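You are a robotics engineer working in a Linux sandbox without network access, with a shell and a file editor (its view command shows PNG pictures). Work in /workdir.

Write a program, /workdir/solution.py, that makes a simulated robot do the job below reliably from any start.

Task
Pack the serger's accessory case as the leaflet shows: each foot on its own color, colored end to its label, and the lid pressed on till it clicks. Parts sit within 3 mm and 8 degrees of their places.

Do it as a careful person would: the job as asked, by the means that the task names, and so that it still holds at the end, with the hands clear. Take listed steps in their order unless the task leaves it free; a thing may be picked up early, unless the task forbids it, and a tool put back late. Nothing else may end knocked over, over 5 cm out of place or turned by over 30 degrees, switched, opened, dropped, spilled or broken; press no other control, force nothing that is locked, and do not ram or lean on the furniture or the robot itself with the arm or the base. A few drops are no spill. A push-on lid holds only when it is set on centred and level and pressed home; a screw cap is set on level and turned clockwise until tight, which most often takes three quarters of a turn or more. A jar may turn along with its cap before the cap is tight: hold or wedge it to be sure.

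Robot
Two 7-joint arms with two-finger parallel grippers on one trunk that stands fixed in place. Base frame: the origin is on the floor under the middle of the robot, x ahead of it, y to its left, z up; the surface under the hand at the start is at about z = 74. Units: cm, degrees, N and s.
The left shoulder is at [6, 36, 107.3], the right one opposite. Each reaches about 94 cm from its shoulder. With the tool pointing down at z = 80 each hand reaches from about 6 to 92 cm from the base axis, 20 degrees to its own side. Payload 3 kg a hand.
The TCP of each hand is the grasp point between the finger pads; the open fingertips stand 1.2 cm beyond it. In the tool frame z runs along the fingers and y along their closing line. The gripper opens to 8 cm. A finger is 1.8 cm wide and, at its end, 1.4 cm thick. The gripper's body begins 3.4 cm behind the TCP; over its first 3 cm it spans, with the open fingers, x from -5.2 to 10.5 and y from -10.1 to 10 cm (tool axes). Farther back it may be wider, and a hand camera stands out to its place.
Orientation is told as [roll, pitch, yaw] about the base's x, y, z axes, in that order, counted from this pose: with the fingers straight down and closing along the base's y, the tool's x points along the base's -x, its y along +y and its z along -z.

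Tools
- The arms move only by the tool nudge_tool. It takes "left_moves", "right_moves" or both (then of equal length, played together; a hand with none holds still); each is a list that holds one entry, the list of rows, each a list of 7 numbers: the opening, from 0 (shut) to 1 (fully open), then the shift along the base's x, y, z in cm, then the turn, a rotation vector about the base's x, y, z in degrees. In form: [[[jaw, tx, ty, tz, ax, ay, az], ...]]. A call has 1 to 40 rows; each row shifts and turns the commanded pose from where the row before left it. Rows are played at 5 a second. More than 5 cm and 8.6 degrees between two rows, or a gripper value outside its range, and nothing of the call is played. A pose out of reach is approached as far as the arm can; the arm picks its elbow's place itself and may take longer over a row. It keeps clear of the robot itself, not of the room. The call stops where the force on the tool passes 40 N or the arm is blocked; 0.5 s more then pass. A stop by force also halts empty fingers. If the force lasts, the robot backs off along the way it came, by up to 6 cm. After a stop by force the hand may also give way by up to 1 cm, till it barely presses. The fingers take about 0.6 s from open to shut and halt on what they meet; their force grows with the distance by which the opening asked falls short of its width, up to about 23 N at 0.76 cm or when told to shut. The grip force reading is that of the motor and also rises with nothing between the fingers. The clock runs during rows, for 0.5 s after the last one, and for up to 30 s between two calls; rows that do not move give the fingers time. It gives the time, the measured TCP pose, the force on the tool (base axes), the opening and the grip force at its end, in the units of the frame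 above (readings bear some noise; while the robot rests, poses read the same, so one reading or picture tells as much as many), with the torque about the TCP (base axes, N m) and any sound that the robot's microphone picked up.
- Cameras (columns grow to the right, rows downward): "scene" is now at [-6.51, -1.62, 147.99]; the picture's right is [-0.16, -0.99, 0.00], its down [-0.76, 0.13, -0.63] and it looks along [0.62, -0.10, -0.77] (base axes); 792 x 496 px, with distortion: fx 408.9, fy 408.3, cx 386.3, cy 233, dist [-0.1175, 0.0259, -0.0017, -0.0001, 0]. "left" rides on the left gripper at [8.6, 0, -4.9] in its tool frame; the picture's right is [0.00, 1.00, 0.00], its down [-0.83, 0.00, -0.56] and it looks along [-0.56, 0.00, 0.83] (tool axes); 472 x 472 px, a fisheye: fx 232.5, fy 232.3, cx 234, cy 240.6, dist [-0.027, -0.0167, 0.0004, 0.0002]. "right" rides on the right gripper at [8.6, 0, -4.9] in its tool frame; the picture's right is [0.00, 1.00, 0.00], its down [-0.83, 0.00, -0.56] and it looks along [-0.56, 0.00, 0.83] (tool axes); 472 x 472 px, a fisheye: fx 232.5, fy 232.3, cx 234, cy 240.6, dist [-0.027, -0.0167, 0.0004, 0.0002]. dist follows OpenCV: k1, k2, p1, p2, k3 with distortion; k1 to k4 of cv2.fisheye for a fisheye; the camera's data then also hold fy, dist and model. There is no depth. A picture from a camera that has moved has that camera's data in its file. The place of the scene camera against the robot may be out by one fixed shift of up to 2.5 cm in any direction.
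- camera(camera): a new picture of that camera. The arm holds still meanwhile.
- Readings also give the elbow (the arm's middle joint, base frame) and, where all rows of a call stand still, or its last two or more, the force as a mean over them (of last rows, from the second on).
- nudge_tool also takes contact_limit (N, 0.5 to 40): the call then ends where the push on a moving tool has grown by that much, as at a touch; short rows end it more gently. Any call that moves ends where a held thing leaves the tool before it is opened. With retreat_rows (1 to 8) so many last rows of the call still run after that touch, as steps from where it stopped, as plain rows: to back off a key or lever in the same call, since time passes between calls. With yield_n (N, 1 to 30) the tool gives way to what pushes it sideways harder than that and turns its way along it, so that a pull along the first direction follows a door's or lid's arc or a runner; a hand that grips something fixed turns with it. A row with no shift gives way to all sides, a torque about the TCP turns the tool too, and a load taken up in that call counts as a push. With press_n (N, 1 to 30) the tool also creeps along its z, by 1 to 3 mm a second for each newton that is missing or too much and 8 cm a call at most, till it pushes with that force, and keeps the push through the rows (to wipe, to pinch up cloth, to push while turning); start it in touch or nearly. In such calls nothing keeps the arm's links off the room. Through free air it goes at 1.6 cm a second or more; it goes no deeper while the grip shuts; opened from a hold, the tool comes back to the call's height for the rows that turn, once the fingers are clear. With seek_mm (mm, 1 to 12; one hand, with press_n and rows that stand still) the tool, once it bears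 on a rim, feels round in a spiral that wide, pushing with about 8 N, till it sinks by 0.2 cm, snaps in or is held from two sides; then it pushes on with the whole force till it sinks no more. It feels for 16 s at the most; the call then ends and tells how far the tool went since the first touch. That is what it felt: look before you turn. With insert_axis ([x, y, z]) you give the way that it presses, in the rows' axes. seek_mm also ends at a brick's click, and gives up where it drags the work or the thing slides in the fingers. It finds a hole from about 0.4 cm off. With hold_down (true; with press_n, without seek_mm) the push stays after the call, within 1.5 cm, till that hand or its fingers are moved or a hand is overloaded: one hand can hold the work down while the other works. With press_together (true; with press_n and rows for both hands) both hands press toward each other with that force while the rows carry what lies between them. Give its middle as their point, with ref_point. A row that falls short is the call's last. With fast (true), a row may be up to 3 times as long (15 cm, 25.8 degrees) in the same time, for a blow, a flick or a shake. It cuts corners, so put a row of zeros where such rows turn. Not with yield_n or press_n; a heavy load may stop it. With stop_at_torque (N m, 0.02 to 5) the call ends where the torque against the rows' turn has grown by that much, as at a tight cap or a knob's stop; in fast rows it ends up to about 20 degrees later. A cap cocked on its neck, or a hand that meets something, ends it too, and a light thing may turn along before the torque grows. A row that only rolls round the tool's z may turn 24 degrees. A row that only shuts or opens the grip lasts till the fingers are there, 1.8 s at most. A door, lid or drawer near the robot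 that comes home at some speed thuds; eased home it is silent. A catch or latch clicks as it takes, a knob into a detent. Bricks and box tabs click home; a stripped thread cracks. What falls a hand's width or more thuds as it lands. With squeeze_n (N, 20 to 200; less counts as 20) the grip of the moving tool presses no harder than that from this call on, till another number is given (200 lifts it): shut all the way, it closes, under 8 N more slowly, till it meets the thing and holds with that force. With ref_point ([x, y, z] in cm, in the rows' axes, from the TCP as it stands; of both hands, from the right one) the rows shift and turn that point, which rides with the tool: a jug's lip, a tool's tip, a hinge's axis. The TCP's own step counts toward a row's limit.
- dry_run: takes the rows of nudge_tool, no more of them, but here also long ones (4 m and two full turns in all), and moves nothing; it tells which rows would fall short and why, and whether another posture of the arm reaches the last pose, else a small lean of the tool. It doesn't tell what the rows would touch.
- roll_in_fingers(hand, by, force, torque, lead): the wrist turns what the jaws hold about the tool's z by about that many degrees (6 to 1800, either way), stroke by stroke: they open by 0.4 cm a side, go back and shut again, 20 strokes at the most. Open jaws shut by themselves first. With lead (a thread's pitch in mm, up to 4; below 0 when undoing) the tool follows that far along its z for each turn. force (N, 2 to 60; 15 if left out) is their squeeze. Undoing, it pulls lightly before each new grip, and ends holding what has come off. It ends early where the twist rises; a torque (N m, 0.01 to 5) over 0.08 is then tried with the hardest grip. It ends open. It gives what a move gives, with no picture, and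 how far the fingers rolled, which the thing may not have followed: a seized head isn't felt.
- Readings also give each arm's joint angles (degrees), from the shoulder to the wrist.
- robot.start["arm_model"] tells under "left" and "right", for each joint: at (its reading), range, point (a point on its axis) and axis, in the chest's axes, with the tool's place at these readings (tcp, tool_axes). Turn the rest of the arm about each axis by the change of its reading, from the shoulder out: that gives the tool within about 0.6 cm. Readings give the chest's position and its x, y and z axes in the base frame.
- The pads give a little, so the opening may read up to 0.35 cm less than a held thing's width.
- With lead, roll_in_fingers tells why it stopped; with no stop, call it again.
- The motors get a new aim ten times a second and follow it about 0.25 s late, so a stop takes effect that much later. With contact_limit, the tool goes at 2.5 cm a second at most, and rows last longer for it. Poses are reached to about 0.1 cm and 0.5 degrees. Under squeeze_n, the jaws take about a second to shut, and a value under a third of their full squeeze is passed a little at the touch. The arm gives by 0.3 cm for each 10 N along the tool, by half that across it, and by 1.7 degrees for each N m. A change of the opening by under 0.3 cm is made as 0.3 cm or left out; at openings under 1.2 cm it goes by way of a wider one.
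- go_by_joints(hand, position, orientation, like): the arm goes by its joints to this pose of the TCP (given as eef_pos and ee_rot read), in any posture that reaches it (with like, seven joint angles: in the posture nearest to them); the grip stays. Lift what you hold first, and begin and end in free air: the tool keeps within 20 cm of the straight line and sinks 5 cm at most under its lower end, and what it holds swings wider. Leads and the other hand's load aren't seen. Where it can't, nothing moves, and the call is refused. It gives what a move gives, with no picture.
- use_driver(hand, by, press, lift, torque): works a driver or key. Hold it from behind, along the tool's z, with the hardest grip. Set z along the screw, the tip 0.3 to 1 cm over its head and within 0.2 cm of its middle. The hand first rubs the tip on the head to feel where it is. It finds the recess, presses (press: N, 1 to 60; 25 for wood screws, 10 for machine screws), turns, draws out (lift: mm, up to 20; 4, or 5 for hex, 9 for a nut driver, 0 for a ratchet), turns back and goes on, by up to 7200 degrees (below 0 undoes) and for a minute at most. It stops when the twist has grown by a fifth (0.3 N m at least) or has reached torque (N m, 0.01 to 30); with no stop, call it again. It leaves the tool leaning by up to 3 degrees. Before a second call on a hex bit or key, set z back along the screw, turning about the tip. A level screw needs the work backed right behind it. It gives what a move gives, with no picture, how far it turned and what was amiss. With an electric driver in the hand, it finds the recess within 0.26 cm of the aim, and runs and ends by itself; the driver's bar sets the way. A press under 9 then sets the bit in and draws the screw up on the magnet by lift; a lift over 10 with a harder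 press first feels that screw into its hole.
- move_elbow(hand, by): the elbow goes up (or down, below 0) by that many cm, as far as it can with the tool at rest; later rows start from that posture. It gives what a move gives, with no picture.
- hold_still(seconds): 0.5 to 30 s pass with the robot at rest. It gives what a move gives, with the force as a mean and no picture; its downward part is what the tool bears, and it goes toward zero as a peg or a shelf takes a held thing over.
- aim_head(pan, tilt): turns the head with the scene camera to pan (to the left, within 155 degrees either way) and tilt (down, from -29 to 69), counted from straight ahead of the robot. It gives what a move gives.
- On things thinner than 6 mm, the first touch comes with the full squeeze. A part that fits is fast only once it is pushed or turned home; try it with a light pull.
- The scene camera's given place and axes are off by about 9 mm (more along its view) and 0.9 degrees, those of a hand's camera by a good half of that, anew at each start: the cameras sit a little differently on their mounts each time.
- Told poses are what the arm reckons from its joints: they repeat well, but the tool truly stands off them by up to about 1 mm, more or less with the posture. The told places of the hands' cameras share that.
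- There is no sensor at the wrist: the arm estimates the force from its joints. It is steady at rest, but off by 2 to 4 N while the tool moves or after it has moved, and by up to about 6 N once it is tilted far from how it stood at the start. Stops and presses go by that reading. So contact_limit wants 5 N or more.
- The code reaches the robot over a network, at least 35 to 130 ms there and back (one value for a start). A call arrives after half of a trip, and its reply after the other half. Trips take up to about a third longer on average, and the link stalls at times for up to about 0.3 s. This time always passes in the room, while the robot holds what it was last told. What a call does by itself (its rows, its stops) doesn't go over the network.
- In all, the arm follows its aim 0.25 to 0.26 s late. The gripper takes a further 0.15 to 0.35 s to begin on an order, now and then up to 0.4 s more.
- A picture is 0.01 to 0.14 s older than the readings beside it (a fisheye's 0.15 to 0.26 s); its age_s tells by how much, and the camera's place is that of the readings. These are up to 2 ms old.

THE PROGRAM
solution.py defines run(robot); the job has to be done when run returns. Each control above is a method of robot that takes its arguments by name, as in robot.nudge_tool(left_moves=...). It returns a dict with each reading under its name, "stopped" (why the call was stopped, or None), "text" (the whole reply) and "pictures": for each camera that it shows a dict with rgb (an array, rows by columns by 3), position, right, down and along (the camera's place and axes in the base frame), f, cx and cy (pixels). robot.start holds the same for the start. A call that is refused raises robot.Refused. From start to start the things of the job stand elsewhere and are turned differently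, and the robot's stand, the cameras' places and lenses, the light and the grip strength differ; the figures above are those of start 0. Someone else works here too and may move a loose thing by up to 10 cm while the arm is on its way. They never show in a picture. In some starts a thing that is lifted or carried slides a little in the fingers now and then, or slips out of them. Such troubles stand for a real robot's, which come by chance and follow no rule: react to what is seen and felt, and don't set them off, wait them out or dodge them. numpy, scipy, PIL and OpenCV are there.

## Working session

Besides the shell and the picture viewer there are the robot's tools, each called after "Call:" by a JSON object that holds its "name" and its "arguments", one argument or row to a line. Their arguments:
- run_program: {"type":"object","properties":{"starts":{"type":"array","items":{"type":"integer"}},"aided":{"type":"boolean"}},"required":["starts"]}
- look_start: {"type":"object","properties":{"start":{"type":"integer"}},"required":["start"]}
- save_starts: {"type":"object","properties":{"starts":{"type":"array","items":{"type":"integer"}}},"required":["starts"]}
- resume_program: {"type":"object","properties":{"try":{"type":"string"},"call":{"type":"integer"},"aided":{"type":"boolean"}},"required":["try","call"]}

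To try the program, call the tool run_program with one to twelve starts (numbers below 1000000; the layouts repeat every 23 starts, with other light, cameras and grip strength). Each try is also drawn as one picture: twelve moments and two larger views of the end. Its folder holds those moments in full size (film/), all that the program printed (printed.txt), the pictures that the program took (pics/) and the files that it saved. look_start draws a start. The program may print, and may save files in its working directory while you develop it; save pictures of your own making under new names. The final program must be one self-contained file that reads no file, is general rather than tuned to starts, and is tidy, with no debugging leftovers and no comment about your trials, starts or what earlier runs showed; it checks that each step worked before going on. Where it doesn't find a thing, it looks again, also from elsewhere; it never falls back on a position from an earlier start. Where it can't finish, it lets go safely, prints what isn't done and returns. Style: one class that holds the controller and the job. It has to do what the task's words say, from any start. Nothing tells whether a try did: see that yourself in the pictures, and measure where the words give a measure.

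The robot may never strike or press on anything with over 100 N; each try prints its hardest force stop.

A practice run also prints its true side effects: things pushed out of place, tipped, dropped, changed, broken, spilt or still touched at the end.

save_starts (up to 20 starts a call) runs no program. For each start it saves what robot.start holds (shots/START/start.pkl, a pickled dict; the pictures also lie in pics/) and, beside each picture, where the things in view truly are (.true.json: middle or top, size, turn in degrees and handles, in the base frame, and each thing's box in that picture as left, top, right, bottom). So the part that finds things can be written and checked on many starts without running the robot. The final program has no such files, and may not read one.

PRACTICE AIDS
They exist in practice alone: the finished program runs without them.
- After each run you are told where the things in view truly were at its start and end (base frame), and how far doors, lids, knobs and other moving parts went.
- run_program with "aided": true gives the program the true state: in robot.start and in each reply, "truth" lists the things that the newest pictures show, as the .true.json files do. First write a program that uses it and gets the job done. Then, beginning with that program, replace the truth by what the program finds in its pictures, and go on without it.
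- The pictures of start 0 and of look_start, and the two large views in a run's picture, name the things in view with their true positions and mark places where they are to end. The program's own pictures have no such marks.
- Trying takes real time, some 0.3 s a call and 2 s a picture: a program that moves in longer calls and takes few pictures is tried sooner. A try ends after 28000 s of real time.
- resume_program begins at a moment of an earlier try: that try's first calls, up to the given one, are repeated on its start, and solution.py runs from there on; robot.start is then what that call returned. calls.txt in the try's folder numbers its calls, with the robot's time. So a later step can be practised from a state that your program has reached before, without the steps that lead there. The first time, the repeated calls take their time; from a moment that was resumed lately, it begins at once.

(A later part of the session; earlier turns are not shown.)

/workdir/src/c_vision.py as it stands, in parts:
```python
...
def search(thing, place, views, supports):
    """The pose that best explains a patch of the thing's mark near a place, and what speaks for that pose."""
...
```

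Call:
{"name": "run_program", "arguments": {
  "starts": [0,1,2,3,4,5,6,7,8,10],
  "aided": true
}}

```text
start 0: the program ran to its end; ended at 1665 s after 726 calls; force stops 0; side effects: none; picture: runs/018_start0/film.png
truly, at the start (base frame, cm): accessory case middle [61.0, -9.0, 75.9], turned -90.0 degrees; blind hem foot middle [68.0, 16.9, 75.6], turned 135.0 degrees; elastic foot middle [54.8, 27.1, 75.6], turned 8.0 degrees; piping foot middle [40.3, 22.6, 74.7], turned -130.0 degrees; beading foot middle [56.5, 36.0, 74.8], turned 85.0 degrees; ruffle foot middle [61.7, 23.9, 75.7], turned 161.0 degrees; cording foot middle [54.5, 20.3, 75.7], turned -150.0 degrees; oil bottle middle [45.8, -10.5, 74.8], turned 45.0 degrees; needle case middle [71.9, -4.5, 75.6], turned -79.0 degrees; thimble middle [79.9, 8.9, 76.0], turned 12.0 degrees; looper brush middle [76.2, -13.0, 75.6], turned -86.0 degrees; needle inserter middle [83.1, 18.0, 75.2], turned 126.0 degrees; accessory case lid middle [59.0, -34.3, 77.7], turned 161.0 degrees; accessory board middle [66.2, -9.0, 74.4], turned -90.0 degrees; teal t-shirt middle [64.7, -62.1, 76.8], its own corners (two of the hem, then the upper outer ends) [[58.4, -60.3, 74.2], [61.3, -69.0, 74.2], [64.3, -71.7, 74.1], [60.3, -53.9, 74.1]], the middle of its top edge [74.7, -64.2, 74.2], 20% lying open
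truly, at the end (base frame, cm): accessory case middle [61.0, -9.1, 75.9], turned -90.0 degrees; blind hem foot middle [58.0, 0.4, 77.1], turned -90.0 degrees; elastic foot middle [58.1, -3.4, 77.1], turned -90.0 degrees; piping foot middle [58.1, -7.2, 77.1], turned -90.0 degrees; beading foot middle [58.1, -11.0, 77.2], turned -90.0 degrees; ruffle foot middle [58.3, -14.7, 77.4], turned -90.0 degrees; cording foot middle [58.0, -18.6, 77.2], turned -89.0 degrees; oil bottle middle [62.8, -2.0, 77.2], turned -89.0 degrees; needle case middle [62.9, -10.9, 77.1], turned -90.0 degrees; thimble middle [62.8, -17.6, 77.5], turned -4.0 degrees; looper brush middle [66.4, -3.3, 77.1], turned -90.0 degrees; needle inserter middle [66.4, -15.1, 77.1], turned -90.0 degrees; accessory case lid middle [59.0, -34.3, 77.7], turned 161.0 degrees; teal t-shirt middle [64.7, -62.1, 76.8], its own corners (two of the hem, then the upper outer ends) [[58.4, -60.3, 74.2], [61.3, -69.0, 74.2], [64.3, -71.7, 74.1], [60.3, -53.9, 74.1]], the middle of its top edge [74.7, -64.2, 74.2], 20% lying open
Not done: ruffle foot, needle case, lid (last trouble: the case is not to be seen).
END time 1665 calls 726 pictures 256 cpu 796 troubles 70 ruffle foot: the case is not to be seen; needle case: the case is not to be seen

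start 1: the program ran to its end; ended at 1430 s after 777 calls; force stops 0; side effects: none; picture: runs/018_start1/film.png
truly, at the start (base frame, cm): accessory case middle [61.2, -10.7, 75.9], turned 101.0 degrees; blind hem foot middle [36.7, 13.2, 74.7], turned -46.0 degrees; elastic foot middle [78.6, 30.5, 75.2], turned -43.0 degrees; piping foot middle [82.6, 8.2, 74.9], turned -154.0 degrees; beading foot middle [62.9, 21.2, 75.7], turned 53.0 degrees; ruffle foot middle [50.1, 6.2, 75.4], turned 56.0 degrees; cording foot middle [56.4, 6.0, 75.7], turned -105.0 degrees; oil bottle middle [65.4, 14.4, 75.7], turned -8.0 degrees; needle case middle [75.5, 1.1, 75.6], turned -95.0 degrees; thimble middle [75.4, 19.2, 76.0], turned 93.0 degrees; looper brush middle [77.9, -10.8, 75.6], turned -95.0 degrees; needle inserter middle [80.0, 19.7, 75.6], turned -67.0 degrees; accessory case lid middle [66.2, -35.5, 77.7], turned 0.0 degrees; accessory board middle [66.0, -9.0, 74.4], turned -90.0 degrees; accessory case leaflet middle [93.9, -18.5, 87.3], turned -92.0 degrees
truly, at the end (base frame, cm): accessory case middle [61.1, -10.7, 75.9], turned 102.0 degrees; blind hem foot middle [66.0, -19.4, 77.1], turned 103.0 degrees; elastic foot middle [65.2, -15.7, 77.1], turned 101.0 degrees; piping foot middle [64.4, -12.0, 77.1], turned 102.0 degrees; beading foot middle [63.7, -8.3, 77.2], turned 102.0 degrees; ruffle foot middle [62.8, -4.6, 77.2], turned 102.0 degrees; cording foot middle [62.1, -0.9, 77.2], turned 102.0 degrees; oil bottle middle [60.8, -18.1, 77.2], turned 101.0 degrees; needle case middle [59.0, -9.4, 77.1], turned -78.0 degrees; thimble middle [57.6, -2.8, 77.5], turned 109.0 degrees; looper brush middle [57.1, -17.4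, 77.1], turned 102.0 degrees; needle inserter middle [54.7, -6.0, 77.1], turned 102.0 degrees; accessory case lid middle [64.5, 12.3, 77.7], turned -180.0 degrees; teal t-shirt middle [64.7, -62.1, 76.8], its own corners (two of the hem, then the upper outer ends) [[58.4, -60.3, 74.2], [61.3, -69.0, 74.2], [64.3, -71.7, 74.1], [60.3, -53.8, 74.1]], the middle of its top edge [74.7, -64.2, 74.2], 20% lying open
Not done: lid (last trouble: the case is not to be seen).
END time 1430 calls 777 pictures 187 cpu 360 troubles 13 looper brush: there is no way to grip it; lid: it does not go into its place; lid: the case is not to be seen

start 2: the program ran to its end; ended at 1001 s after 581 calls; force stops 1, the hardest at 53 N; side effects: none; picture: runs/018_start2/film.png
truly, at the start (base frame, cm): accessory case middle [60.9, 5.1, 75.9], turned -91.0 degrees; blind hem foot middle [52.1, 33.1, 75.6], turned 88.0 degrees; elastic foot middle [66.4, 51.4, 74.7], turned 131.0 degrees; piping foot middle [73.9, 35.2, 75.6], turned 120.0 degrees; beading foot middle [52.7, 39.8, 75.7], turned -12.0 degrees; ruffle foot middle [61.3, 37.1, 75.7], turned 68.0 degrees; cording foot middle [48.3, 49.6, 74.8], turned -73.0 degrees; oil bottle middle [31.6, 27.1, 74.8], turned -160.0 degrees; needle case middle [75.8, 11.1, 75.6], turned -33.0 degrees; thimble middle [61.5, 32.9, 76.0], turned 89.0 degrees; looper brush middle [80.6, -5.3, 75.6], turned -86.0 degrees; needle inserter middle [82.0, 30.2, 75.5], turned -77.0 degrees; accessory case lid middle [60.5, -22.0, 77.7], turned -35.0 degrees; accessory board middle [66.1, 5.0, 74.4], turned -91.0 degrees; accessory case leaflet middle [94.2, 3.5, 87.3], turned -88.0 degrees; teal t-shirt middle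 [64.7, -47.1, 76.8], its own corners (two of the hem, then the upper outer ends) [[58.4, -45.3, 74.2], [61.3, -54.0, 74.2], [64.3, -56.7, 74.1], [60.3, -38.9, 74.1]], the middle of its top edge [74.7, -49.2, 74.2], 20% lying open
truly, at the end (base frame, cm): accessory case middle [61.4, 5.1, 75.9], turned -89.0 degrees; blind hem foot middle [58.1, 14.5, 77.1], turned -89.0 degrees; elastic foot middle [58.2, 10.8, 77.1], turned -89.0 degrees; piping foot middle [58.3, 7.0, 77.1], turned -88.0 degrees; beading foot middle [58.4, 3.2, 77.2], turned -88.0 degrees; ruffle foot middle [58.5, -0.6, 77.2], turned -88.0 degrees; cording foot middle [58.6, -4.4, 77.2], turned -89.0 degrees; oil bottle middle [63.0, 12.3, 77.2], turned -88.0 degrees; needle case middle [63.2, 3.3, 77.1], turned -88.0 degrees; thimble middle [63.4, -3.3, 77.5], turned 39.0 degrees; looper brush middle [66.5, 10.9, 77.1], turned -89.0 degrees; needle inserter middle [66.8, -0.7, 77.1], turned -89.0 degrees; accessory case lid middle [60.5, -22.0, 77.7], turned -35.0 degrees; teal t-shirt middle [64.7, -47.1, 76.8], its own corners (two of the hem, then the upper outer ends) [[58.4, -45.3, 74.2], [61.3, -54.0, 74.2], [64.3, -56.7, 74.1], [60.3, -38.9, 74.1]], the middle of its top edge [74.7, -49.2, 74.2], 20% lying open
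Not done: beading foot, lid (last trouble: the fingers met something).
END time 1001 calls 581 pictures 138 cpu 205 troubles 1 thimble: the fingers met something

start 3: the program ran to its end; ended at 891 s after 488 calls; force stops 0; side effects: none; picture: runs/018_start3/film.png
truly, at the start (base frame, cm): accessory case middle [61.0, -4.0, 75.9], turned -90.0 degrees; blind hem foot middle [71.3, 17.7, 75.6], turned -27.0 degrees; elastic foot middle [86.2, 33.7, 74.7], turned -22.0 degrees; piping foot middle [44.3, 27.2, 74.7], turned -44.0 degrees; beading foot middle [66.4, 21.0, 75.7], turned -23.0 degrees; ruffle foot middle [63.6, 32.0, 75.7], turned 96.0 degrees; cording foot middle [86.8, 22.6, 74.8], turned -64.0 degrees; oil bottle middle [45.4, 3.8, 74.8], turned 14.0 degrees; needle case middle [75.7, 6.0, 75.6], turned -95.0 degrees; thimble middle [47.0, 33.1, 75.1], turned -78.0 degrees; looper brush middle [75.6, -13.4, 75.6], turned 83.0 degrees; needle inserter middle [66.4, 41.8, 74.7], turned -124.0 degrees; accessory case lid middle [69.7, -36.7, 77.7], turned 7.0 degrees; accessory board middle [66.2, -4.0, 74.4], turned -90.0 degrees; accessory case leaflet middle [94.3, -8.6, 87.3], turned -91.0 degrees
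truly, at the end (base frame, cm): accessory case middle [61.1, -4.0, 75.9], turned -90.0 degrees; blind hem foot middle [58.2, 5.5, 77.1], turned -90.0 degrees; elastic foot middle [58.1, 1.7, 77.1], turned -92.0 degrees; piping foot middle [58.1, -2.1, 77.1], turned -90.0 degrees; beading foot middle [58.1, -5.9, 77.2], turned -90.0 degrees; ruffle foot middle [58.0, -9.7, 77.2], turned -90.0 degrees; cording foot middle [58.1, -13.5, 77.2], turned -90.0 degrees; oil bottle middle [62.9, 3.1, 77.2], turned -91.0 degrees; needle case middle [62.9, -5.8, 77.1], turned -90.0 degrees; thimble middle [62.8, -12.5, 77.5], turned 122.0 degrees; looper brush middle [66.5, 1.7, 77.1], turned -90.0 degrees; needle inserter middle [66.3, -10.1, 77.1], turned -90.0 degrees; accessory case lid middle [61.1, -4.0, 78.9], turned 90.0 degrees; teal t-shirt middle [64.7, -57.1, 76.8], its own corners (two of the hem, then the upper outer ends) [[58.4, -55.3, 74.2], [61.3, -64.0, 74.2], [64.3, -66.7, 74.1], [60.3, -48.8, 74.1]], the middle of its top edge [74.7, -59.2, 74.2], 20% lying open
The case is packed and shut.
END time 890 calls 488 pictures 115 cpu 170 troubles 2 beading foot: it slipped from the fingers; lid: it slipped from the fingers

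start 4: the program ran to its end; ended at 1236 s after 652 calls; force stops 0; side effects: none; picture: runs/018_start4/film.png
truly, at the start (base frame, cm): accessory case middle [70.9, -9.7, 75.9], turned -91.0 degrees; blind hem foot middle [85.1, 23.8, 75.6], turned -48.0 degrees; elastic foot middle [83.1, 32.5, 74.7], turned 156.0 degrees; piping foot middle [60.3, 28.4, 75.2], turned -159.0 degrees; beading foot middle [92.7, 24.2, 75.3], turned -112.0 degrees; ruffle foot middle [82.4, 14.5, 75.7], turned -152.0 degrees; cording foot middle [74.0, 16.2, 75.7], turned -32.0 degrees; oil bottle middle [58.8, 19.8, 75.2], turned -96.0 degrees; needle case middle [85.7, 0.2, 75.6], turned -96.0 degrees; thimble middle [61.7, 36.2, 75.1], turned 86.0 degrees; looper brush middle [83.9, -19.1, 75.6], turned 83.0 degrees; needle inserter middle [89.5, 12.5, 75.6], turned -131.0 degrees; accessory case lid middle [75.9, -38.7, 77.7], turned 25.0 degrees; accessory board middle [76.1, -9.7, 74.4], turned -91.0 degrees
truly, at the end (base frame, cm): accessory case middle [70.8, -9.7, 75.9], turned -91.0 degrees; blind hem foot middle [68.0, -0.2, 77.1], turned -91.0 degrees; elastic foot middle [67.8, -4.0, 77.1], turned -91.0 degrees; piping foot middle [67.8, -7.8, 77.1], turned -91.0 degrees; beading foot middle [67.7, -11.6, 77.2], turned -91.0 degrees; ruffle foot middle [67.6, -15.3, 77.2], turned -91.0 degrees; cording foot middle [67.6, -19.1, 77.2], turned -91.0 degrees; oil bottle middle [72.7, -2.6, 77.2], turned -90.0 degrees; needle case middle [72.6, -11.5, 77.1], turned 89.0 degrees; thimble middle [72.5, -18.2, 77.5], turned -170.0 degrees; looper brush middle [76.2, -4.0, 77.1], turned -91.0 degrees; needle inserter middle [76.0, -15.7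, 77.1], turned -91.0 degrees; accessory case lid middle [70.8, -9.7, 78.9], turned 89.0 degrees; teal t-shirt middle [74.7, -62.1, 76.8], its own corners (two of the hem, then the upper outer ends) [[68.4, -60.3, 74.2], [71.3, -69.0, 74.2], [74.3, -71.7, 74.1], [70.3, -53.8, 74.1]], the middle of its top edge [84.7, -64.2, 74.2], 20% lying open
The case is packed and shut.
END time 1236 calls 652 pictures 155 cpu 261 troubles 4 cording foot: it slipped from the fingers; ruffle foot: it slipped from the fingers; ruffle foot: it does not go into its place; thimble: it slipped from the fingers

start 5: the program ran to its end; ended at 1386 s after 657 calls; force stops 1, the hardest at 51 N; side effects: none; picture: runs/018_start5/film.png
truly, at the start (base frame, cm): accessory case middle [62.7, -8.1, 75.9], turned -95.0 degrees; blind hem foot middle [56.6, 34.5, 75.4], turned -147.0 degrees; elastic foot middle [44.6, 22.8, 74.7], turned -82.0 degrees; piping foot middle [57.3, 8.7, 75.6], turned -142.0 degrees; beading foot middle [63.6, 30.5, 75.7], turned 39.0 degrees; ruffle foot middle [81.3, 31.6, 75.4], turned 36.0 degrees; cording foot middle [81.7, 23.5, 75.4], turned 90.0 degrees; oil bottle middle [52.9, 23.3, 75.7], turned -179.0 degrees; needle case middle [75.3, 6.1, 75.6], turned -94.0 degrees; thimble middle [78.9, 6.7, 76.0], turned 81.0 degrees; looper brush middle [69.8, 12.1, 75.6], turned -179.0 degrees; needle inserter middle [71.8, 35.6, 75.3], turned 108.0 degrees; accessory case lid middle [67.8, -32.4, 77.7], turned 179.0 degrees; accessory board middle [65.9, -4.0, 74.4], turned -89.0 degrees; teal t-shirt middle [64.7, -57.1, 76.8], its own corners (two of the hem, then the upper outer ends) [[58.4, -55.3, 74.2], [61.3, -64.0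, 74.2], [64.3, -66.7, 74.1], [60.3, -48.8, 74.1]], the middle of its top edge [74.7, -59.2, 74.2], 20% lying open; accessory case leaflet middle [94.5, -4.1, 87.3], turned -89.0 degrees
truly, at the end (base frame, cm): accessory case middle [62.7, -7.8, 75.9], turned -95.0 degrees; blind hem foot middle [60.6, 2.0, 77.3], turned -95.0 degrees; elastic foot middle [60.4, -0.5, 77.8], turned -87.0 degrees; piping foot middle [59.9, -5.6, 77.1], turned -95.0 degrees; beading foot middle [59.5, -9.4, 77.2], turned -95.0 degrees; ruffle foot middle [59.2, -13.2, 77.2], turned -96.0 degrees; cording foot middle [58.8, -17.0, 77.2], turned -95.0 degrees; oil bottle middle [65.1, -0.9, 77.2], turned -95.0 degrees; needle case middle [64.4, -9.8, 77.1], turned -95.0 degrees; thimble middle [63.6, -16.4, 77.5], turned 78.0 degrees; looper brush middle [68.5, -2.6, 77.1], turned -96.0 degrees; needle inserter middle [67.5, -14.2, 77.1], turned -95.0 degrees; accessory case lid middle [67.8, -32.4, 77.7], turned 179.0 degrees; teal t-shirt middle [64.7, -57.1, 76.8], its own corners (two of the hem, then the upper outer ends) [[58.4, -55.3, 74.2], [61.3, -64.0, 74.2], [64.3, -66.7, 74.1], [60.3, -48.8, 74.1]], the middle of its top edge [74.7, -59.2, 74.2], 20% lying open
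Not done: blind hem foot, lid (last trouble: the case is not to be seen).
END time 1386 calls 657 pictures 184 cpu 495 troubles 24 blind hem foot: it does not sit in the fingers as it should; blind hem foot: the case is not to be seen

start 6: the program ran to its end; ended at 2441 s after 1332 calls; force stops 1, the hardest at 60 N; side effects: none; picture: runs/018_start6/film.png
truly, at the start (base frame, cm): accessory case middle [60.8, -2.8, 75.9], turned -3.0 degrees; blind hem foot middle [45.2, 9.7, 74.7], turned -26.0 degrees; elastic foot middle [65.9, 27.0, 75.6], turned -161.0 degrees; piping foot middle [80.4, 16.7, 75.6], turned 162.0 degrees; beading foot middle [68.4, 34.1, 75.7], turned 126.0 degrees; ruffle foot middle [45.2, 30.8, 74.8], turned 93.0 degrees; cording foot middle [56.3, 17.8, 75.7], turned -62.0 degrees; oil bottle middle [38.4, 30.3, 74.8], turned 101.0 degrees; needle case middle [69.7, 10.6, 75.6], turned 83.0 degrees; thimble middle [66.1, 44.5, 75.1], turned -42.0 degrees; looper brush middle [78.2, -1.2, 75.6], turned -69.0 degrees; needle inserter middle [87.8, 24.3, 74.7], turned 47.0 degrees; accessory case lid middle [74.4, -25.6, 77.7], turned -92.0 degrees; accessory board middle [66.2, 1.0, 74.4], turned -90.0 degrees; teal t-shirt middle [64.7, -52.1, 76.8], its own corners (two of the hem, then the upper outer ends) [[58.4, -50.3, 74.2], [61.3, -59.0, 74.2], [64.3, -61.7, 74.1], [60.3, -43.8, 74.1]], the middle of its top edge [74.7, -54.2, 74.2], 20% lying open
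truly, at the end (base frame, cm): accessory case middle [57.0, -2.7, 75.8], turned -7.0 degrees; blind hem foot middle [43.0, -16.1, 76.1], turned -10.0 degrees; elastic foot middle [43.7, -15.9, 74.7], turned -11.0 degrees; piping foot middle [64.1, 11.9, 75.6], turned -11.0 degrees; beading foot middle [58.5, -5.9, 77.1], turned -7.0 degrees; ruffle foot middle [62.3, -6.3, 77.1], turned -7.0 degrees; cording foot middle [66.1, -6.8, 77.2], turned -7.0 degrees; oil bottle middle [49.4, -0.7, 77.5], turned 17.0 degrees; needle case middle [59.0, -1.1, 77.1], turned -6.0 degrees; thimble middle [65.7, -1.9, 77.5], turned -34.0 degrees; looper brush middle [61.5, 11.7, 76.7], turned -21.0 degrees; needle inserter middle [63.6, 1.9, 77.1], turned -6.0 degrees; accessory case lid middle [74.7, -25.7, 77.7], turned -92.0 degrees; teal t-shirt middle [64.7, -52.1, 76.8], its own corners (two of the hem, then the upper outer ends) [[58.4, -50.3, 74.2], [61.3, -59.0, 74.2], [64.3, -61.7, 74.1], [60.3, -43.8, 74.1]], the middle of its top edge [74.7, -54.2, 74.2], 20% lying open
Not done: piping foot, elastic foot, blind hem foot, cording foot, ruffle foot, thimble, oil bottle, looper brush, lid (last trouble: the fingers met something).
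END time 2441 calls 1332 pictures 418 cpu 674 troubles 15 elastic foot: the fingers met something; blind hem foot: it does not sit in the fingers as it should; blind hem foot: it does not go into its place; looper brush: it does not sit in the fingers as it should; looper brush: the fingers met something

start 7: the program ran to its end; ended at 1050 s after 603 calls; force stops 0; side effects: none; picture: runs/018_start7/film.png
truly, at the start (base frame, cm): accessory case middle [66.0, -4.0, 75.9], turned -90.0 degrees; blind hem foot middle [81.5, 33.0, 75.6], turned 111.0 degrees; elastic foot middle [55.8, 24.8, 75.5], turned -54.0 degrees; piping foot middle [50.5, -1.5, 74.7], turned 31.0 degrees; beading foot middle [68.8, 34.1, 75.7], turned -2.0 degrees; ruffle foot middle [61.1, 35.3, 75.3], turned 112.0 degrees; cording foot middle [69.7, 26.1, 75.7], turned -41.0 degrees; oil bottle middle [72.9, 18.4, 75.7], turned -105.0 degrees; needle case middle [78.5, 6.1, 75.6], turned 135.0 degrees; thimble middle [44.2, 4.2, 75.1], turned 145.0 degrees; looper brush middle [81.3, -10.1, 75.6], turned -139.0 degrees; needle inserter middle [63.2, 17.3, 75.6], turned -73.0 degrees; accessory case lid middle [71.2, -28.2, 77.7], turned 14.0 degrees; accessory board middle [71.2, -4.0, 74.4], turned -90.0 degrees
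truly, at the end (base frame, cm): accessory case middle [66.1, -3.9, 75.9], turned -90.0 degrees; blind hem foot middle [63.1, 5.7, 77.1], turned -90.0 degrees; elastic foot middle [63.1, 1.8, 77.1], turned -90.0 degrees; piping foot middle [63.1, -2.0, 77.1], turned -90.0 degrees; beading foot middle [63.0, -5.7, 77.2], turned -90.0 degrees; ruffle foot middle [63.1, -9.6, 77.2], turned -90.0 degrees; cording foot middle [63.1, -13.4, 77.2], turned -90.0 degrees; oil bottle middle [67.9, 3.3, 77.2], turned -90.0 degrees; needle case middle [67.9, -5.7, 77.1], turned 90.0 degrees; thimble middle [67.8, -12.4, 77.5], turned -101.0 degrees; looper brush middle [71.4, 1.8, 77.1], turned -90.0 degrees; needle inserter middle [71.4, -9.9, 77.1], turned -91.0 degrees; accessory case lid middle [66.1, -3.9, 78.9], turned 90.0 degrees; teal t-shirt middle [69.7, -57.1, 76.8], its own corners (two of the hem, then the upper outer ends) [[63.4, -55.3, 74.2], [66.3, -64.0, 74.2], [69.3, -66.7, 74.1], [65.3, -48.8, 74.1]], the middle of its top edge [79.7, -59.2, 74.2], 20% lying open
The case is packed and shut.
END time 1050 calls 603 pictures 138 cpu 184 troubles 0

start 8: the program ran to its end; ended at 1592 s after 929 calls; force stops 1, the hardest at 51 N; side effects: none; picture: runs/018_start8/film.png
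truly, at the start (base frame, cm): accessory case middle [61.2, 1.1, 75.9], turned -88.0 degrees; blind hem foot middle [61.5, 39.9, 75.3], turned 56.0 degrees; elastic foot middle [41.7, 9.3, 74.7], turned 128.0 degrees; piping foot middle [58.9, 31.5, 75.6], turned 138.0 degrees; beading foot middle [51.3, 40.1, 75.3], turned 27.0 degrees; ruffle foot middle [48.5, 32.4, 74.9], turned 9.0 degrees; cording foot middle [71.9, 30.9, 75.7], turned 87.0 degrees; oil bottle middle [72.3, 40.1, 75.6], turned -150.0 degrees; needle case middle [74.0, 7.8, 75.6], turned -45.0 degrees; thimble middle [72.8, -8.0, 76.0], turned 125.0 degrees; looper brush middle [78.5, 23.2, 75.6], turned -130.0 degrees; needle inserter middle [81.7, 35.5, 75.3], turned -137.0 degrees; accessory case lid middle [60.1, -26.4, 77.7], turned 80.0 degrees; accessory board middle [66.4, 1.3, 74.4], turned -88.0 degrees; accessory case leaflet middle [94.3, -3.3, 87.3], turned -89.0 degrees
truly, at the end (base frame, cm): accessory case middle [61.1, 0.8, 75.9], turned -87.0 degrees; blind hem foot middle [57.7, 10.1, 77.1], turned -87.0 degrees; elastic foot middle [57.9, 6.4, 77.1], turned -87.0 degrees; piping foot middle [58.1, 2.6, 77.1], turned -87.0 degrees; beading foot middle [58.2, -1.2, 77.2], turned -88.0 degrees; ruffle foot middle [58.4, -5.0, 77.2], turned -87.0 degrees; cording foot middle [58.6, -9.0, 77.5], turned -87.0 degrees; oil bottle middle [62.6, 8.0, 77.2], turned -87.0 degrees; needle case middle [63.0, -0.9, 77.1], turned -87.0 degrees; thimble middle [63.3, -7.6, 77.5], turned 153.0 degrees; looper brush middle [66.2, 6.7, 77.1], turned -87.0 degrees; needle inserter middle [66.7, -5.0, 77.1], turned -87.0 degrees; accessory case lid middle [60.1, -26.4, 77.7], turned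 80.0 degrees; teal t-shirt middle [64.7, -52.1, 76.8], its own corners (two of the hem, then the upper outer ends) [[58.4, -50.3, 74.2], [61.3, -59.0, 74.2], [64.3, -61.7, 74.1], [60.3, -43.8, 74.1]], the middle of its top edge [74.7, -54.2, 74.2], 20% lying open
Not done: piping foot, thimble, lid (last trouble: it slipped from the fingers).
END time 1592 calls 929 pictures 190 cpu 286 troubles 3 looper brush: it does not sit in the fingers as it should; cording foot: it does not go into its place; ruffle foot: it slipped from the fingers

start 10: the program ran to its end; ended at 886 s after 507 calls; force stops 0; side effects: none; picture: runs/018_start10/film.png
truly, at the start (base frame, cm): accessory case middle [66.0, -4.0, 75.9], turned -90.0 degrees; blind hem foot middle [73.9, 15.4, 75.6], turned 12.0 degrees; elastic foot middle [46.5, 22.0, 74.7], turned -170.0 degrees; piping foot middle [70.1, 27.7, 75.6], turned 174.0 degrees; beading foot middle [60.6, 21.7, 75.7], turned -62.0 degrees; ruffle foot middle [58.4, 11.6, 75.7], turned -91.0 degrees; cording foot middle [83.0, 33.5, 75.7], turned -74.0 degrees; oil bottle middle [68.6, 20.2, 75.7], turned 70.0 degrees; needle case middle [80.7, 6.0, 75.6], turned -95.0 degrees; thimble middle [41.0, 20.1, 75.1], turned -73.0 degrees; looper brush middle [79.3, -5.3, 75.6], turned -54.0 degrees; needle inserter middle [72.6, 37.8, 74.7], turned -174.0 degrees; accessory case lid middle [71.2, -30.5, 77.7], turned 0.0 degrees; accessory board middle [71.2, -4.0, 74.4], turned -90.0 degrees
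truly, at the end (base frame, cm): accessory case middle [66.0, -4.1, 75.9], turned -90.0 degrees; blind hem foot middle [63.0, 5.4, 77.1], turned -90.0 degrees; elastic foot middle [63.0, 1.6, 77.1], turned -90.0 degrees; piping foot middle [63.0, -2.1, 77.1], turned -90.0 degrees; beading foot middle [63.0, -6.0, 77.2], turned -90.0 degrees; ruffle foot middle [63.0, -9.7, 77.2], turned -90.0 degrees; cording foot middle [63.0, -13.5, 77.2], turned -90.0 degrees; oil bottle middle [67.8, 3.1, 77.2], turned -89.0 degrees; needle case middle [67.8, -5.9, 77.1], turned -90.0 degrees; thimble middle [67.8, -12.6, 77.5], turned -152.0 degrees; looper brush middle [71.3, 1.6, 77.1], turned -90.0 degrees; needle inserter middle [71.4, -10.0, 77.1], turned -90.0 degrees; accessory case lid middle [71.2, -30.5, 77.7], turned 0.0 degrees; teal t-shirt middle [69.7, -57.1, 76.8], its own corners (two of the hem, then the upper outer ends) [[63.4, -55.3, 74.2], [66.3, -64.0, 74.2], [69.3, -66.7, 74.1], [65.3, -48.8, 74.1]], the middle of its top edge [79.7, -59.2, 74.2], 20% lying open
Not done: elastic foot, ruffle foot, lid (last trouble: None).
END time 886 calls 507 pictures 129 cpu 170 troubles 0
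```

```bash
cd /workdir
for s in 0 1 2 3 4 5 6 7 8 10; do echo "== $s"; grep "is_seated" runs/018_start$s/trace.txt | awk '{ $2=""; $3="";$4=""; print}' | sed 's/dyaw//; s/tilt 0.0//; s/(.*//' | grep -E "False" | head -12; done
```

```text
== 0
404    ruffle foot False err [ 0.16 -0.12 -0.03]  0.2 /0 sharp 0.51 miss 0.53 
404    needle case False err [0.12 0.07 0.03]  0.2 /0 sharp 0.57 miss 0.44 
438    ruffle foot False err [ 0.06 -0.1 -0.23]  0.0 /7 sharp 0.36 miss 0.83 
== 1
427    ruffle foot False err [ 0.16 0.21 -0.03]  1.4 /0 sharp 0.52 miss 0.55 
468    piping foot False err [0.01 0.19 0.01]  0.5 /0 sharp 0.49 miss 0.68 
468    elastic foot False err [ 0.05 0.21 -0.01]  0.5 /0 sharp 0.49 miss 0.63 
468    oil bottle False err [-0.25 0.1 0.05]  0.5 /0 sharp 0.44 miss 0.50 
468    looper brush False err [-0.27 0.12 -0.07]  0.5 /0 sharp 0.63 miss 0.46 
626    looper brush False err [-0.37 -0.37 -0.07]  -0.2 /0 sharp 0.55 miss 0.43 
== 2
428    thimble False err [-0.13 0.11 0. ]  0.0 /0 sharp 0.49 miss 0.49 
462    thimble False err [0.08 0.5 0. ]  0.0 /0 sharp 0.55 miss 0.56 
537    beading foot False err [-0.16 0.14 0. ]  0.5 /0 sharp 0.44 miss 0.56 
580    beading foot False err [-0.14 0.06 0. ]  -0.5 /0 sharp 0.44 miss 0.49 
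== 3
== 4
== 5
443    piping foot False err [0.24 0. 0.01]  0.1 /0 sharp 0.50 miss 0.73 
443    elastic foot False err [ 0.18 -0.12 -0.01]  0.1 /0 sharp 0.43 miss 0.61 
448    ruffle foot False err [ 0.29 -0.02 -0.03]  0.2 /0 sharp 0.46 miss 0.53 
554    blind hem foot False err [ 0.21 -0.14 0.05]  0.3 /0 sharp 0.51 miss 0.74 
== 6
423    elastic foot False err [ 0.09 0.08 -0.01]  -0.0 /0 sharp 0.55 miss 0.52 
423    blind hem foot False err [0.03 0.08 0.05]  -0.0 /0 sharp 0.49 miss 0.65 
427    cording foot False err [ 0.09 -0.06 -0.03]  -0.0 /0 sharp 0.51 miss 0.44 
840    piping foot False err [ 0.11 -0.06 0.08]  0.7 /1 sharp 0.50 miss 0.55 
840    looper brush False err [-0.07 0.23 0.1 ]  -0.3 /1 sharp 0.57 miss 0.49 
840    elastic foot False err [10.97 -8.95 2.36]  7.7 /0 sharp 0.34 miss 0.28 
1327    oil bottle False err [ 0.73 0.79 -0.29]  -23.9 /1 sharp 0.27 miss 0.35 
1327    piping foot False err [-18.31 7.14 1.47]  4.1 /0 sharp 0.40 miss 0.50 
1331    ruffle foot False err [0.15 0.02 0.03]  0.4 /1 sharp 0.39 miss 0.62 
1331    thimble False err [ 0.21 0.06 -0.04]  0.0 /1 sharp 0.57 miss 0.58 
1331    cording foot False err [ 0.21 0.05 -0.07]  0.4 /1 sharp 0.51 miss 0.68 
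== 7
397    elastic foot False err [ 0.05 0.11 -0.01]  -0.1 /0 sharp 0.49 miss 0.67 
401    thimble False err [ 0.1 -0.11 0. ]  0.0 /0 sharp 0.44 miss 0.86 
401    needle case False err [0.09 0.11 0.03]  -0.1 /0 sharp 0.50 miss 0.51 
401    needle inserter False err [0.11 0. 0. ]  -0.1 /0 sharp 0.48 miss 0.44 
== 8
175    cording foot False err [-0.18 0.08 -0.33]  0.2 /7 sharp 0.54 miss 0.71 
530    piping foot False err [ 0.13 -0.12 0. ]  -0.4 /0 sharp 0.50 miss 0.60 
530    elastic foot False err [ 0.16 -0.12 -0.01]  0.6 /0 sharp 0.49 miss 0.53 
534    cording foot False err [ 0.04 -0.06 -0.03]  0.8 /0 sharp 0.56 miss 0.52 
534    ruffle foot False err [ 0.06 -0.07 -0.03]  -0.2 /0 sharp 0.51 miss 0.51 
736    oil bottle False err [-0.04 -0.04 0.07]  0.4 /0 sharp 0.48 miss 0.46 
736    looper brush False err [-0.1 0.02 -0.06]  0.4 /0 sharp 0.61 miss 0.51 
740    cording foot False err [ 0.12 -0.14 -0.01]  0.4 /0 sharp 0.53 miss 0.56 
740    ruffle foot False err [ 0.06 -0.14 -0.01]  0.4 /0 sharp 0.42 miss 0.65 
924    piping foot False err [-0.05 -0.07 0.01]  -0.1 /0 sharp 0.51 miss 0.44 
928    thimble False err [0.01 0.03 0. ]  0.0 /0 sharp 0.64 miss 0.64 
== 10
380    beading foot False err [ 0.1 -0.29 0.01]  -0.0 /0 sharp 0.43 miss 0.53 
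380    thimble False err [ 0.12 -0.22 0. ]  0.0 /0 sharp 0.52 miss 0.44 
459    elastic foot False err [ 0.11 -0.16 -0.01]  -0.1 /0 sharp 0.46 miss 0.59 
502    elastic foot False err [ 0.1 -0.1 -0.01]  0.0 /0 sharp 0.51 miss 0.60 
506    ruffle foot False err [ 0.02 -0.19 -0.03]  -0.1 /0 sharp 0.44 miss 0.44 
```

```bash
cd /workdir && python3 - <<'EOF'
import re,glob,collections
D=collections.defaultdict(list)
for f in sorted(glob.glob('runs/018_start*/trace.txt')):
    for l in open(f):
        m=re.search(r'is_seated (.*?) (True|False) err \[(.*?)\] dyaw (\S+) tilt \S+/(\d+) sharp (\S+) miss (\S+)',l)
        if m:
            e=[float(x) for x in m[3].split()]
            good=abs(e[0])<.3 and abs(e[1])<.3 and abs(e[2])<.13 and int(m[5])<3
            D[m[1],good].append((float(m[6]),float(m[7])))
for k in sorted(D):
    v=D[k]; print(k,len(v),'sharp',sorted(x[0] for x in v)[:5] if k[1] else sorted(x[0] for x in v)[-5:],'miss',sorted(x[1] for x in v)[-8:] if k[1] else sorted(x[1] for x in v)[:8])
EOF
```

```text
('beading foot', True) 34 sharp [0.41, 0.42, 0.43, 0.44, 0.44] miss [0.31, 0.33, 0.33, 0.34, 0.35, 0.49, 0.53, 0.56]
('blind hem foot', True) 30 sharp [0.45, 0.46, 0.46, 0.46, 0.47] miss [0.33, 0.33, 0.35, 0.36, 0.39, 0.42, 0.65, 0.74]
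('cording foot', False) 2 sharp [0.45, 0.54] miss [0.3, 0.71]
('cording foot', True) 34 sharp [0.5, 0.5, 0.51, 0.51, 0.51] miss [0.27, 0.3, 0.3, 0.4, 0.44, 0.52, 0.56, 0.68]
('elastic foot', False) 1 sharp [0.34] miss [0.28]
('elastic foot', True) 36 sharp [0.43, 0.46, 0.48, 0.49, 0.49] miss [0.42, 0.52, 0.53, 0.59, 0.6, 0.61, 0.63, 0.67]
('looper brush', False) 1 sharp [0.55] miss [0.43]
('looper brush', True) 33 sharp [0.53, 0.54, 0.55, 0.55, 0.56] miss [0.26, 0.27, 0.29, 0.32, 0.33, 0.46, 0.49, 0.51]
('needle case', True) 33 sharp [0.5, 0.57, 0.63, 0.63, 0.66] miss [0.18, 0.22, 0.22, 0.24, 0.24, 0.3, 0.44, 0.51]
('needle inserter', True) 33 sharp [0.47, 0.48, 0.49, 0.49, 0.5] miss [0.2, 0.22, 0.22, 0.24, 0.24, 0.36, 0.42, 0.44]
('oil bottle', False) 1 sharp [0.27] miss [0.35]
('oil bottle', True) 33 sharp [0.43, 0.44, 0.46, 0.47, 0.48] miss [0.25, 0.28, 0.3, 0.36, 0.36, 0.38, 0.46, 0.5]
('piping foot', False) 1 sharp [0.4] miss [0.5]
('piping foot', True) 35 sharp [0.45, 0.48, 0.48, 0.49, 0.49] miss [0.34, 0.37, 0.4, 0.44, 0.55, 0.6, 0.68, 0.73]
('ruffle foot', False) 1 sharp [0.36] miss [0.83]
('ruffle foot', True) 36 sharp [0.39, 0.42, 0.43, 0.44, 0.44] miss [0.4, 0.44, 0.51, 0.53, 0.53, 0.55, 0.62, 0.65]
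('thimble', False) 4 sharp [0.42, 0.5, 0.55, 0.65] miss [0.06, 0.18, 0.4, 0.56]
('thimble', True) 32 sharp [0.42, 0.44, 0.44, 0.45, 0.46] miss [0.38, 0.41, 0.43, 0.44, 0.49, 0.58, 0.64, 0.86]
```

```bash
cd /workdir && awk '$1>=398 || /^--/ && f {f=1; print}' runs/018_start0/trace.txt | grep -v "^--" | sed -n 1,60p | cut -c1-170 | head -50; echo ......; grep -n "lid" runs/018_start1/trace.txt | head -3;  awk '/^-- lid/{f=1} f' runs/018_start1/trace.txt | cut -c1-190 | head -70
```

```text
 400   739s r is_seated piping foot True err [ 0.03 -0.07  0.01] dyaw 0.1 tilt 0.0/0 sharp 0.51 miss 0.24 (0.2s)
 400   739s r is_seated elastic foot True err [ 0.02 -0.07 -0.01] dyaw 0.1 tilt 0.0/0 sharp 0.57 miss 0.30 (0.2s)
 400   739s r is_seated blind hem foot True err [ 0.12 -0.07  0.05] dyaw 0.1 tilt 0.0/0 sharp 0.48 miss 0.17 (0.2s)
 400   739s r is_seated oil bottle True err [0.14 0.14 0.05] dyaw 0.1 tilt 0.0/0 sharp 0.51 miss 0.06 (0.3s)
 400   739s r is_seated looper brush True err [ 0.13  0.04 -0.07] dyaw 0.1 tilt 0.0/0 sharp 0.60 miss 0.16 (0.2s)
 404   746s r is_seated cording foot True err [ 0.17 -0.12 -0.03] dyaw -0.8 tilt 0.0/0 sharp 0.59 miss 0.40 (0.2s)
 404   746s r is_seated ruffle foot False err [ 0.16 -0.12 -0.03] dyaw 0.2 tilt 0.0/0 sharp 0.51 miss 0.53 (0.2s)
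 404   746s r is_seated beading foot True err [ 0.05 -0.12  0.01] dyaw 0.2 tilt 0.0/0 sharp 0.56 miss 0.17 (0.2s)
 404   746s r is_seated thimble True err [ 0.19 -0.24  0.  ] dyaw 0.0 tilt 0.0/0 sharp 0.42 miss 0.13 (0.2s)
 404   746s r is_seated needle case False err [0.12 0.07 0.03] dyaw 0.2 tilt 0.0/0 sharp 0.57 miss 0.44 (0.2s)
 404   746s r is_seated needle inserter True err [0.12 0.08 0.  ] dyaw 0.2 tilt 0.0/0 sharp 0.53 miss 0.13 (0.2s)
 405   746s r choose_plan RELOC ax1 skew 3 pitch -2 roll 0 open 2.4/1.8 str 48.4 tw -114 -> [58.  8.] pitch 4 tw -94 (0.8s)
 409   756s r pick width 1.73/1.78 (0.0s)
 413   763s r set_down  (0.0s)
 414   763s r choose_plan direct ax1 skew 0 pitch -0 roll 0 open 4.2/1.8 str 60.1 tw -95 -> [ 58. -15.] pitch 0 tw -113 (0.3s)
 418   769s r note ruffle foot w 4.7 at [58.3  8.  74.9] err [ 0.09 -0.09 -0.02] dyaw -0.8 tilt 0.0/0 (0.0s)
 419   769s r choose_plan direct ax1 skew 0 pitch -0 roll 0 open 4.2/1.8 str 60.4 tw 86 -> [ 58. -15.] pitch -0 tw 67 (0.3s)
 421   775s r note ruffle foot w 4.5 at [58.3  8.  74.9] err [ 0.09 -0.08 -0.02] dyaw -0.8 tilt 0.0/0 (0.0s)
 422   775s r choose_plan direct ax1 skew 0 pitch -0 roll 0 open 4.2/1.8 str 60.4 tw 86 -> [ 58. -15.] pitch -0 tw 67 (0.3s)
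 426   785s r pick width 1.73/1.78 (0.0s)
 428   788s r measure_load held change [ 0.01 -0.02  0.01 -0.    0.01  0.  ] err [ 0.08 -0.1   0.  ] dyaw -0.9 tilt 0.3/0; goal [ 0.07 -0.02 -0.03  0.12]; case err [0.11 
 430   792s r press to 0.20: z 0.33 F 3.8 (0.0s)
 431   794s r press to -0.60: z 0.16 F 15.2 (0.0s)
 432   796s r press to 0.11: z 0.16 F -0.0 (0.0s)
 438   804s r is_seated ruffle foot False err [ 0.06 -0.1  -0.23] dyaw 0.0 tilt 0.0/7 sharp 0.36 miss 0.83 (0.2s)
 439   804s r choose_plan RELOC ax0 skew 4 pitch 0 roll 0 open 6.8/4.4 str 48.1 tw -19 -> [58. 12.] pitch -1 tw 8 (0.9s)
 443   811s r note ruffle foot w 1.0 at [ 58.3 -14.9  76.9] err [ 0.03 -0.18  0.27] dyaw 0.5 tilt 0.0/7 (0.0s)
 443   811s r sight ruffle foot NOT THERE (1.4s)
 445   814s r note ruffle foot None (0.0s)
 449   822s r TROUBLE in find_case_again: the case is not to be seen
 453   836s r TROUBLE in find_case_again: the case is not to be seen
 457   848s r TROUBLE in find_case_again: the case is not to be seen
 461   861s r TROUBLE in find_case_again: the case is not to be seen
 465   874s r TROUBLE in find_case_again: the case is not to be seen
 469   888s r TROUBLE in find_case_again: the case is not to be seen
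 473   900s r TROUBLE in find_case_again: the case is not to be seen
 477   913s r TROUBLE in find_case_again: the case is not to be seen
 481   926s r TROUBLE in find_case_again: the case is not to be seen
 485   940s r TROUBLE in find_case_again: the case is not to be seen
 489   952s r TROUBLE in find_case_again: the case is not to be seen
 493   966s r TROUBLE in find_case_again: the case is not to be seen
 497   979s r TROUBLE in find_case_again: the case is not to be seen
 501   992s r TROUBLE in find_case_again: the case is not to be seen
 505  1004s r TROUBLE in find_case_again: the case is not to be seen
 509  1017s r TROUBLE in find_case_again: the case is not to be seen
 513  1030s r TROUBLE in find_case_again: the case is not to be seen
 517  1042s r TROUBLE in find_case_again: the case is not to be seen
 521  1056s r TROUBLE in find_case_again: the case is not to be seen
 525  1069s r TROUBLE in find_case_again: the case is not to be seen
 529  1081s r TROUBLE in find_case_again: the case is not to be seen
......
4:  57    98s r note lid w 26.9 at [ 65.8 -35.8  74.9] err [ 0.43  0.26 -0.01] dyaw 0.5 tilt 0.0/0 (0.0s)
344:-- lid failures 0
346: 682  1194s r note lid w 34.2 at [ 66.7 -35.6  74.9] err [-0.52  0.16 -0.02] dyaw 0.9 tilt 0.0/0 (0.0s)
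-- lid failures 0
 678  1186s r choose_plan direct ax1 skew 0 pitch -0 roll 0 open 4.0/1.6 str 51.4 tw 45 -> [ 61. -11.] pitch 0 tw -32 (0.1s)
 682  1194s r note lid w 34.2 at [ 66.7 -35.6  74.9] err [-0.52  0.16 -0.02] dyaw 0.9 tilt 0.0/0 (0.0s)
 683  1194s r choose_plan direct ax1 skew 0 pitch -0 roll 0 open 4.0/1.6 str 52.3 tw 44 -> [ 61. -11.] pitch -0 tw -32 (0.1s)
 685  1200s r note lid w 33.9 at [ 66.7 -35.7  74.9] err [-0.52  0.16 -0.02] dyaw 0.9 tilt 0.0/0 (0.0s)
 686  1200s r choose_plan direct ax1 skew 0 pitch -0 roll 0 open 4.0/1.6 str 52.3 tw 44 -> [ 61. -11.] pitch -0 tw -32 (0.1s)
 690  1209s r pick width 1.60/1.58 (0.0s)
 692  1213s r measure_load held change [-0.   -0.02 -0.    0.   -0.   -0.  ] err [0.46 0.07 0.03] dyaw 0.6 tilt 0.1/0; goal [-0.27 -0.15 -0.04  0.54]; case err [-0.28  0.26 -0.  ] dyaw 1.1 t
 694  1217s r press to 0.50: z 0.80 F 4.4 (0.0s)
 697  1221s r press to 0.50: z 0.79 F 3.0 (0.0s)
 700  1224s r press to 0.50: z 0.78 F 2.3 (0.0s)
 703  1228s r press to 0.50: z 0.80 F 4.4 (0.0s)
 706  1232s r press to 0.50: z 0.67 F 2.0 (0.0s)
 709  1235s r press to 0.50: z 0.74 F 4.8 (0.0s)
 712  1239s r press to 0.50: z 0.67 F 2.9 (0.0s)
 715  1243s r press to 0.50: z 0.79 F 4.2 (0.0s)
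 718  1246s r press to 0.50: z 0.77 F 4.2 (0.0s)
 721  1250s r press to 0.50: z 0.63 F 2.0 (0.0s)
 722  1252s r press to -0.60: z 0.38 F 18.4 (0.0s)
 725  1256s r press to 0.50: z 0.53 F -1.4 (0.0s)
 726  1258s r press to -0.60: z 0.39 F 18.2 (0.0s)
 727  1258s r TROUBLE in lower_into_seat: it does not go into its place
 732  1267s r set_down  (0.2s)
-- lid failures 1
      MOVED ruffle foot [63.1, -4.6, 77.2] -> [62.8, -4.6, 77.2] 102.0 102.0 0
 736  1276s r TROUBLE in find_case_again: the case is not to be seen
-- lid failures 2
 740  1290s r TROUBLE in find_case_again: the case is not to be seen
-- lid failures 3
 744  1305s r TROUBLE in find_case_again: the case is not to be seen
-- lid failures 4
 748  1318s r TROUBLE in find_case_again: the case is not to be seen
-- lid failures 5
 752  1332s r TROUBLE in find_case_again: the case is not to be seen
-- lid failures 6
 756  1347s r TROUBLE in find_case_again: the case is not to be seen
-- lid failures 7
 760  1360s r TROUBLE in find_case_again: the case is not to be seen
-- lid failures 8
 764  1375s r TROUBLE in find_case_again: the case is not to be seen
-- lid failures 9
 768  1391s r TROUBLE in find_case_again: the case is not to be seen
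-- lid failures 10
 772  1405s r TROUBLE in find_case_again: the case is not to be seen
-- lid failures 11
 776  1420s r TROUBLE in find_case_again: the case is not to be seen
```

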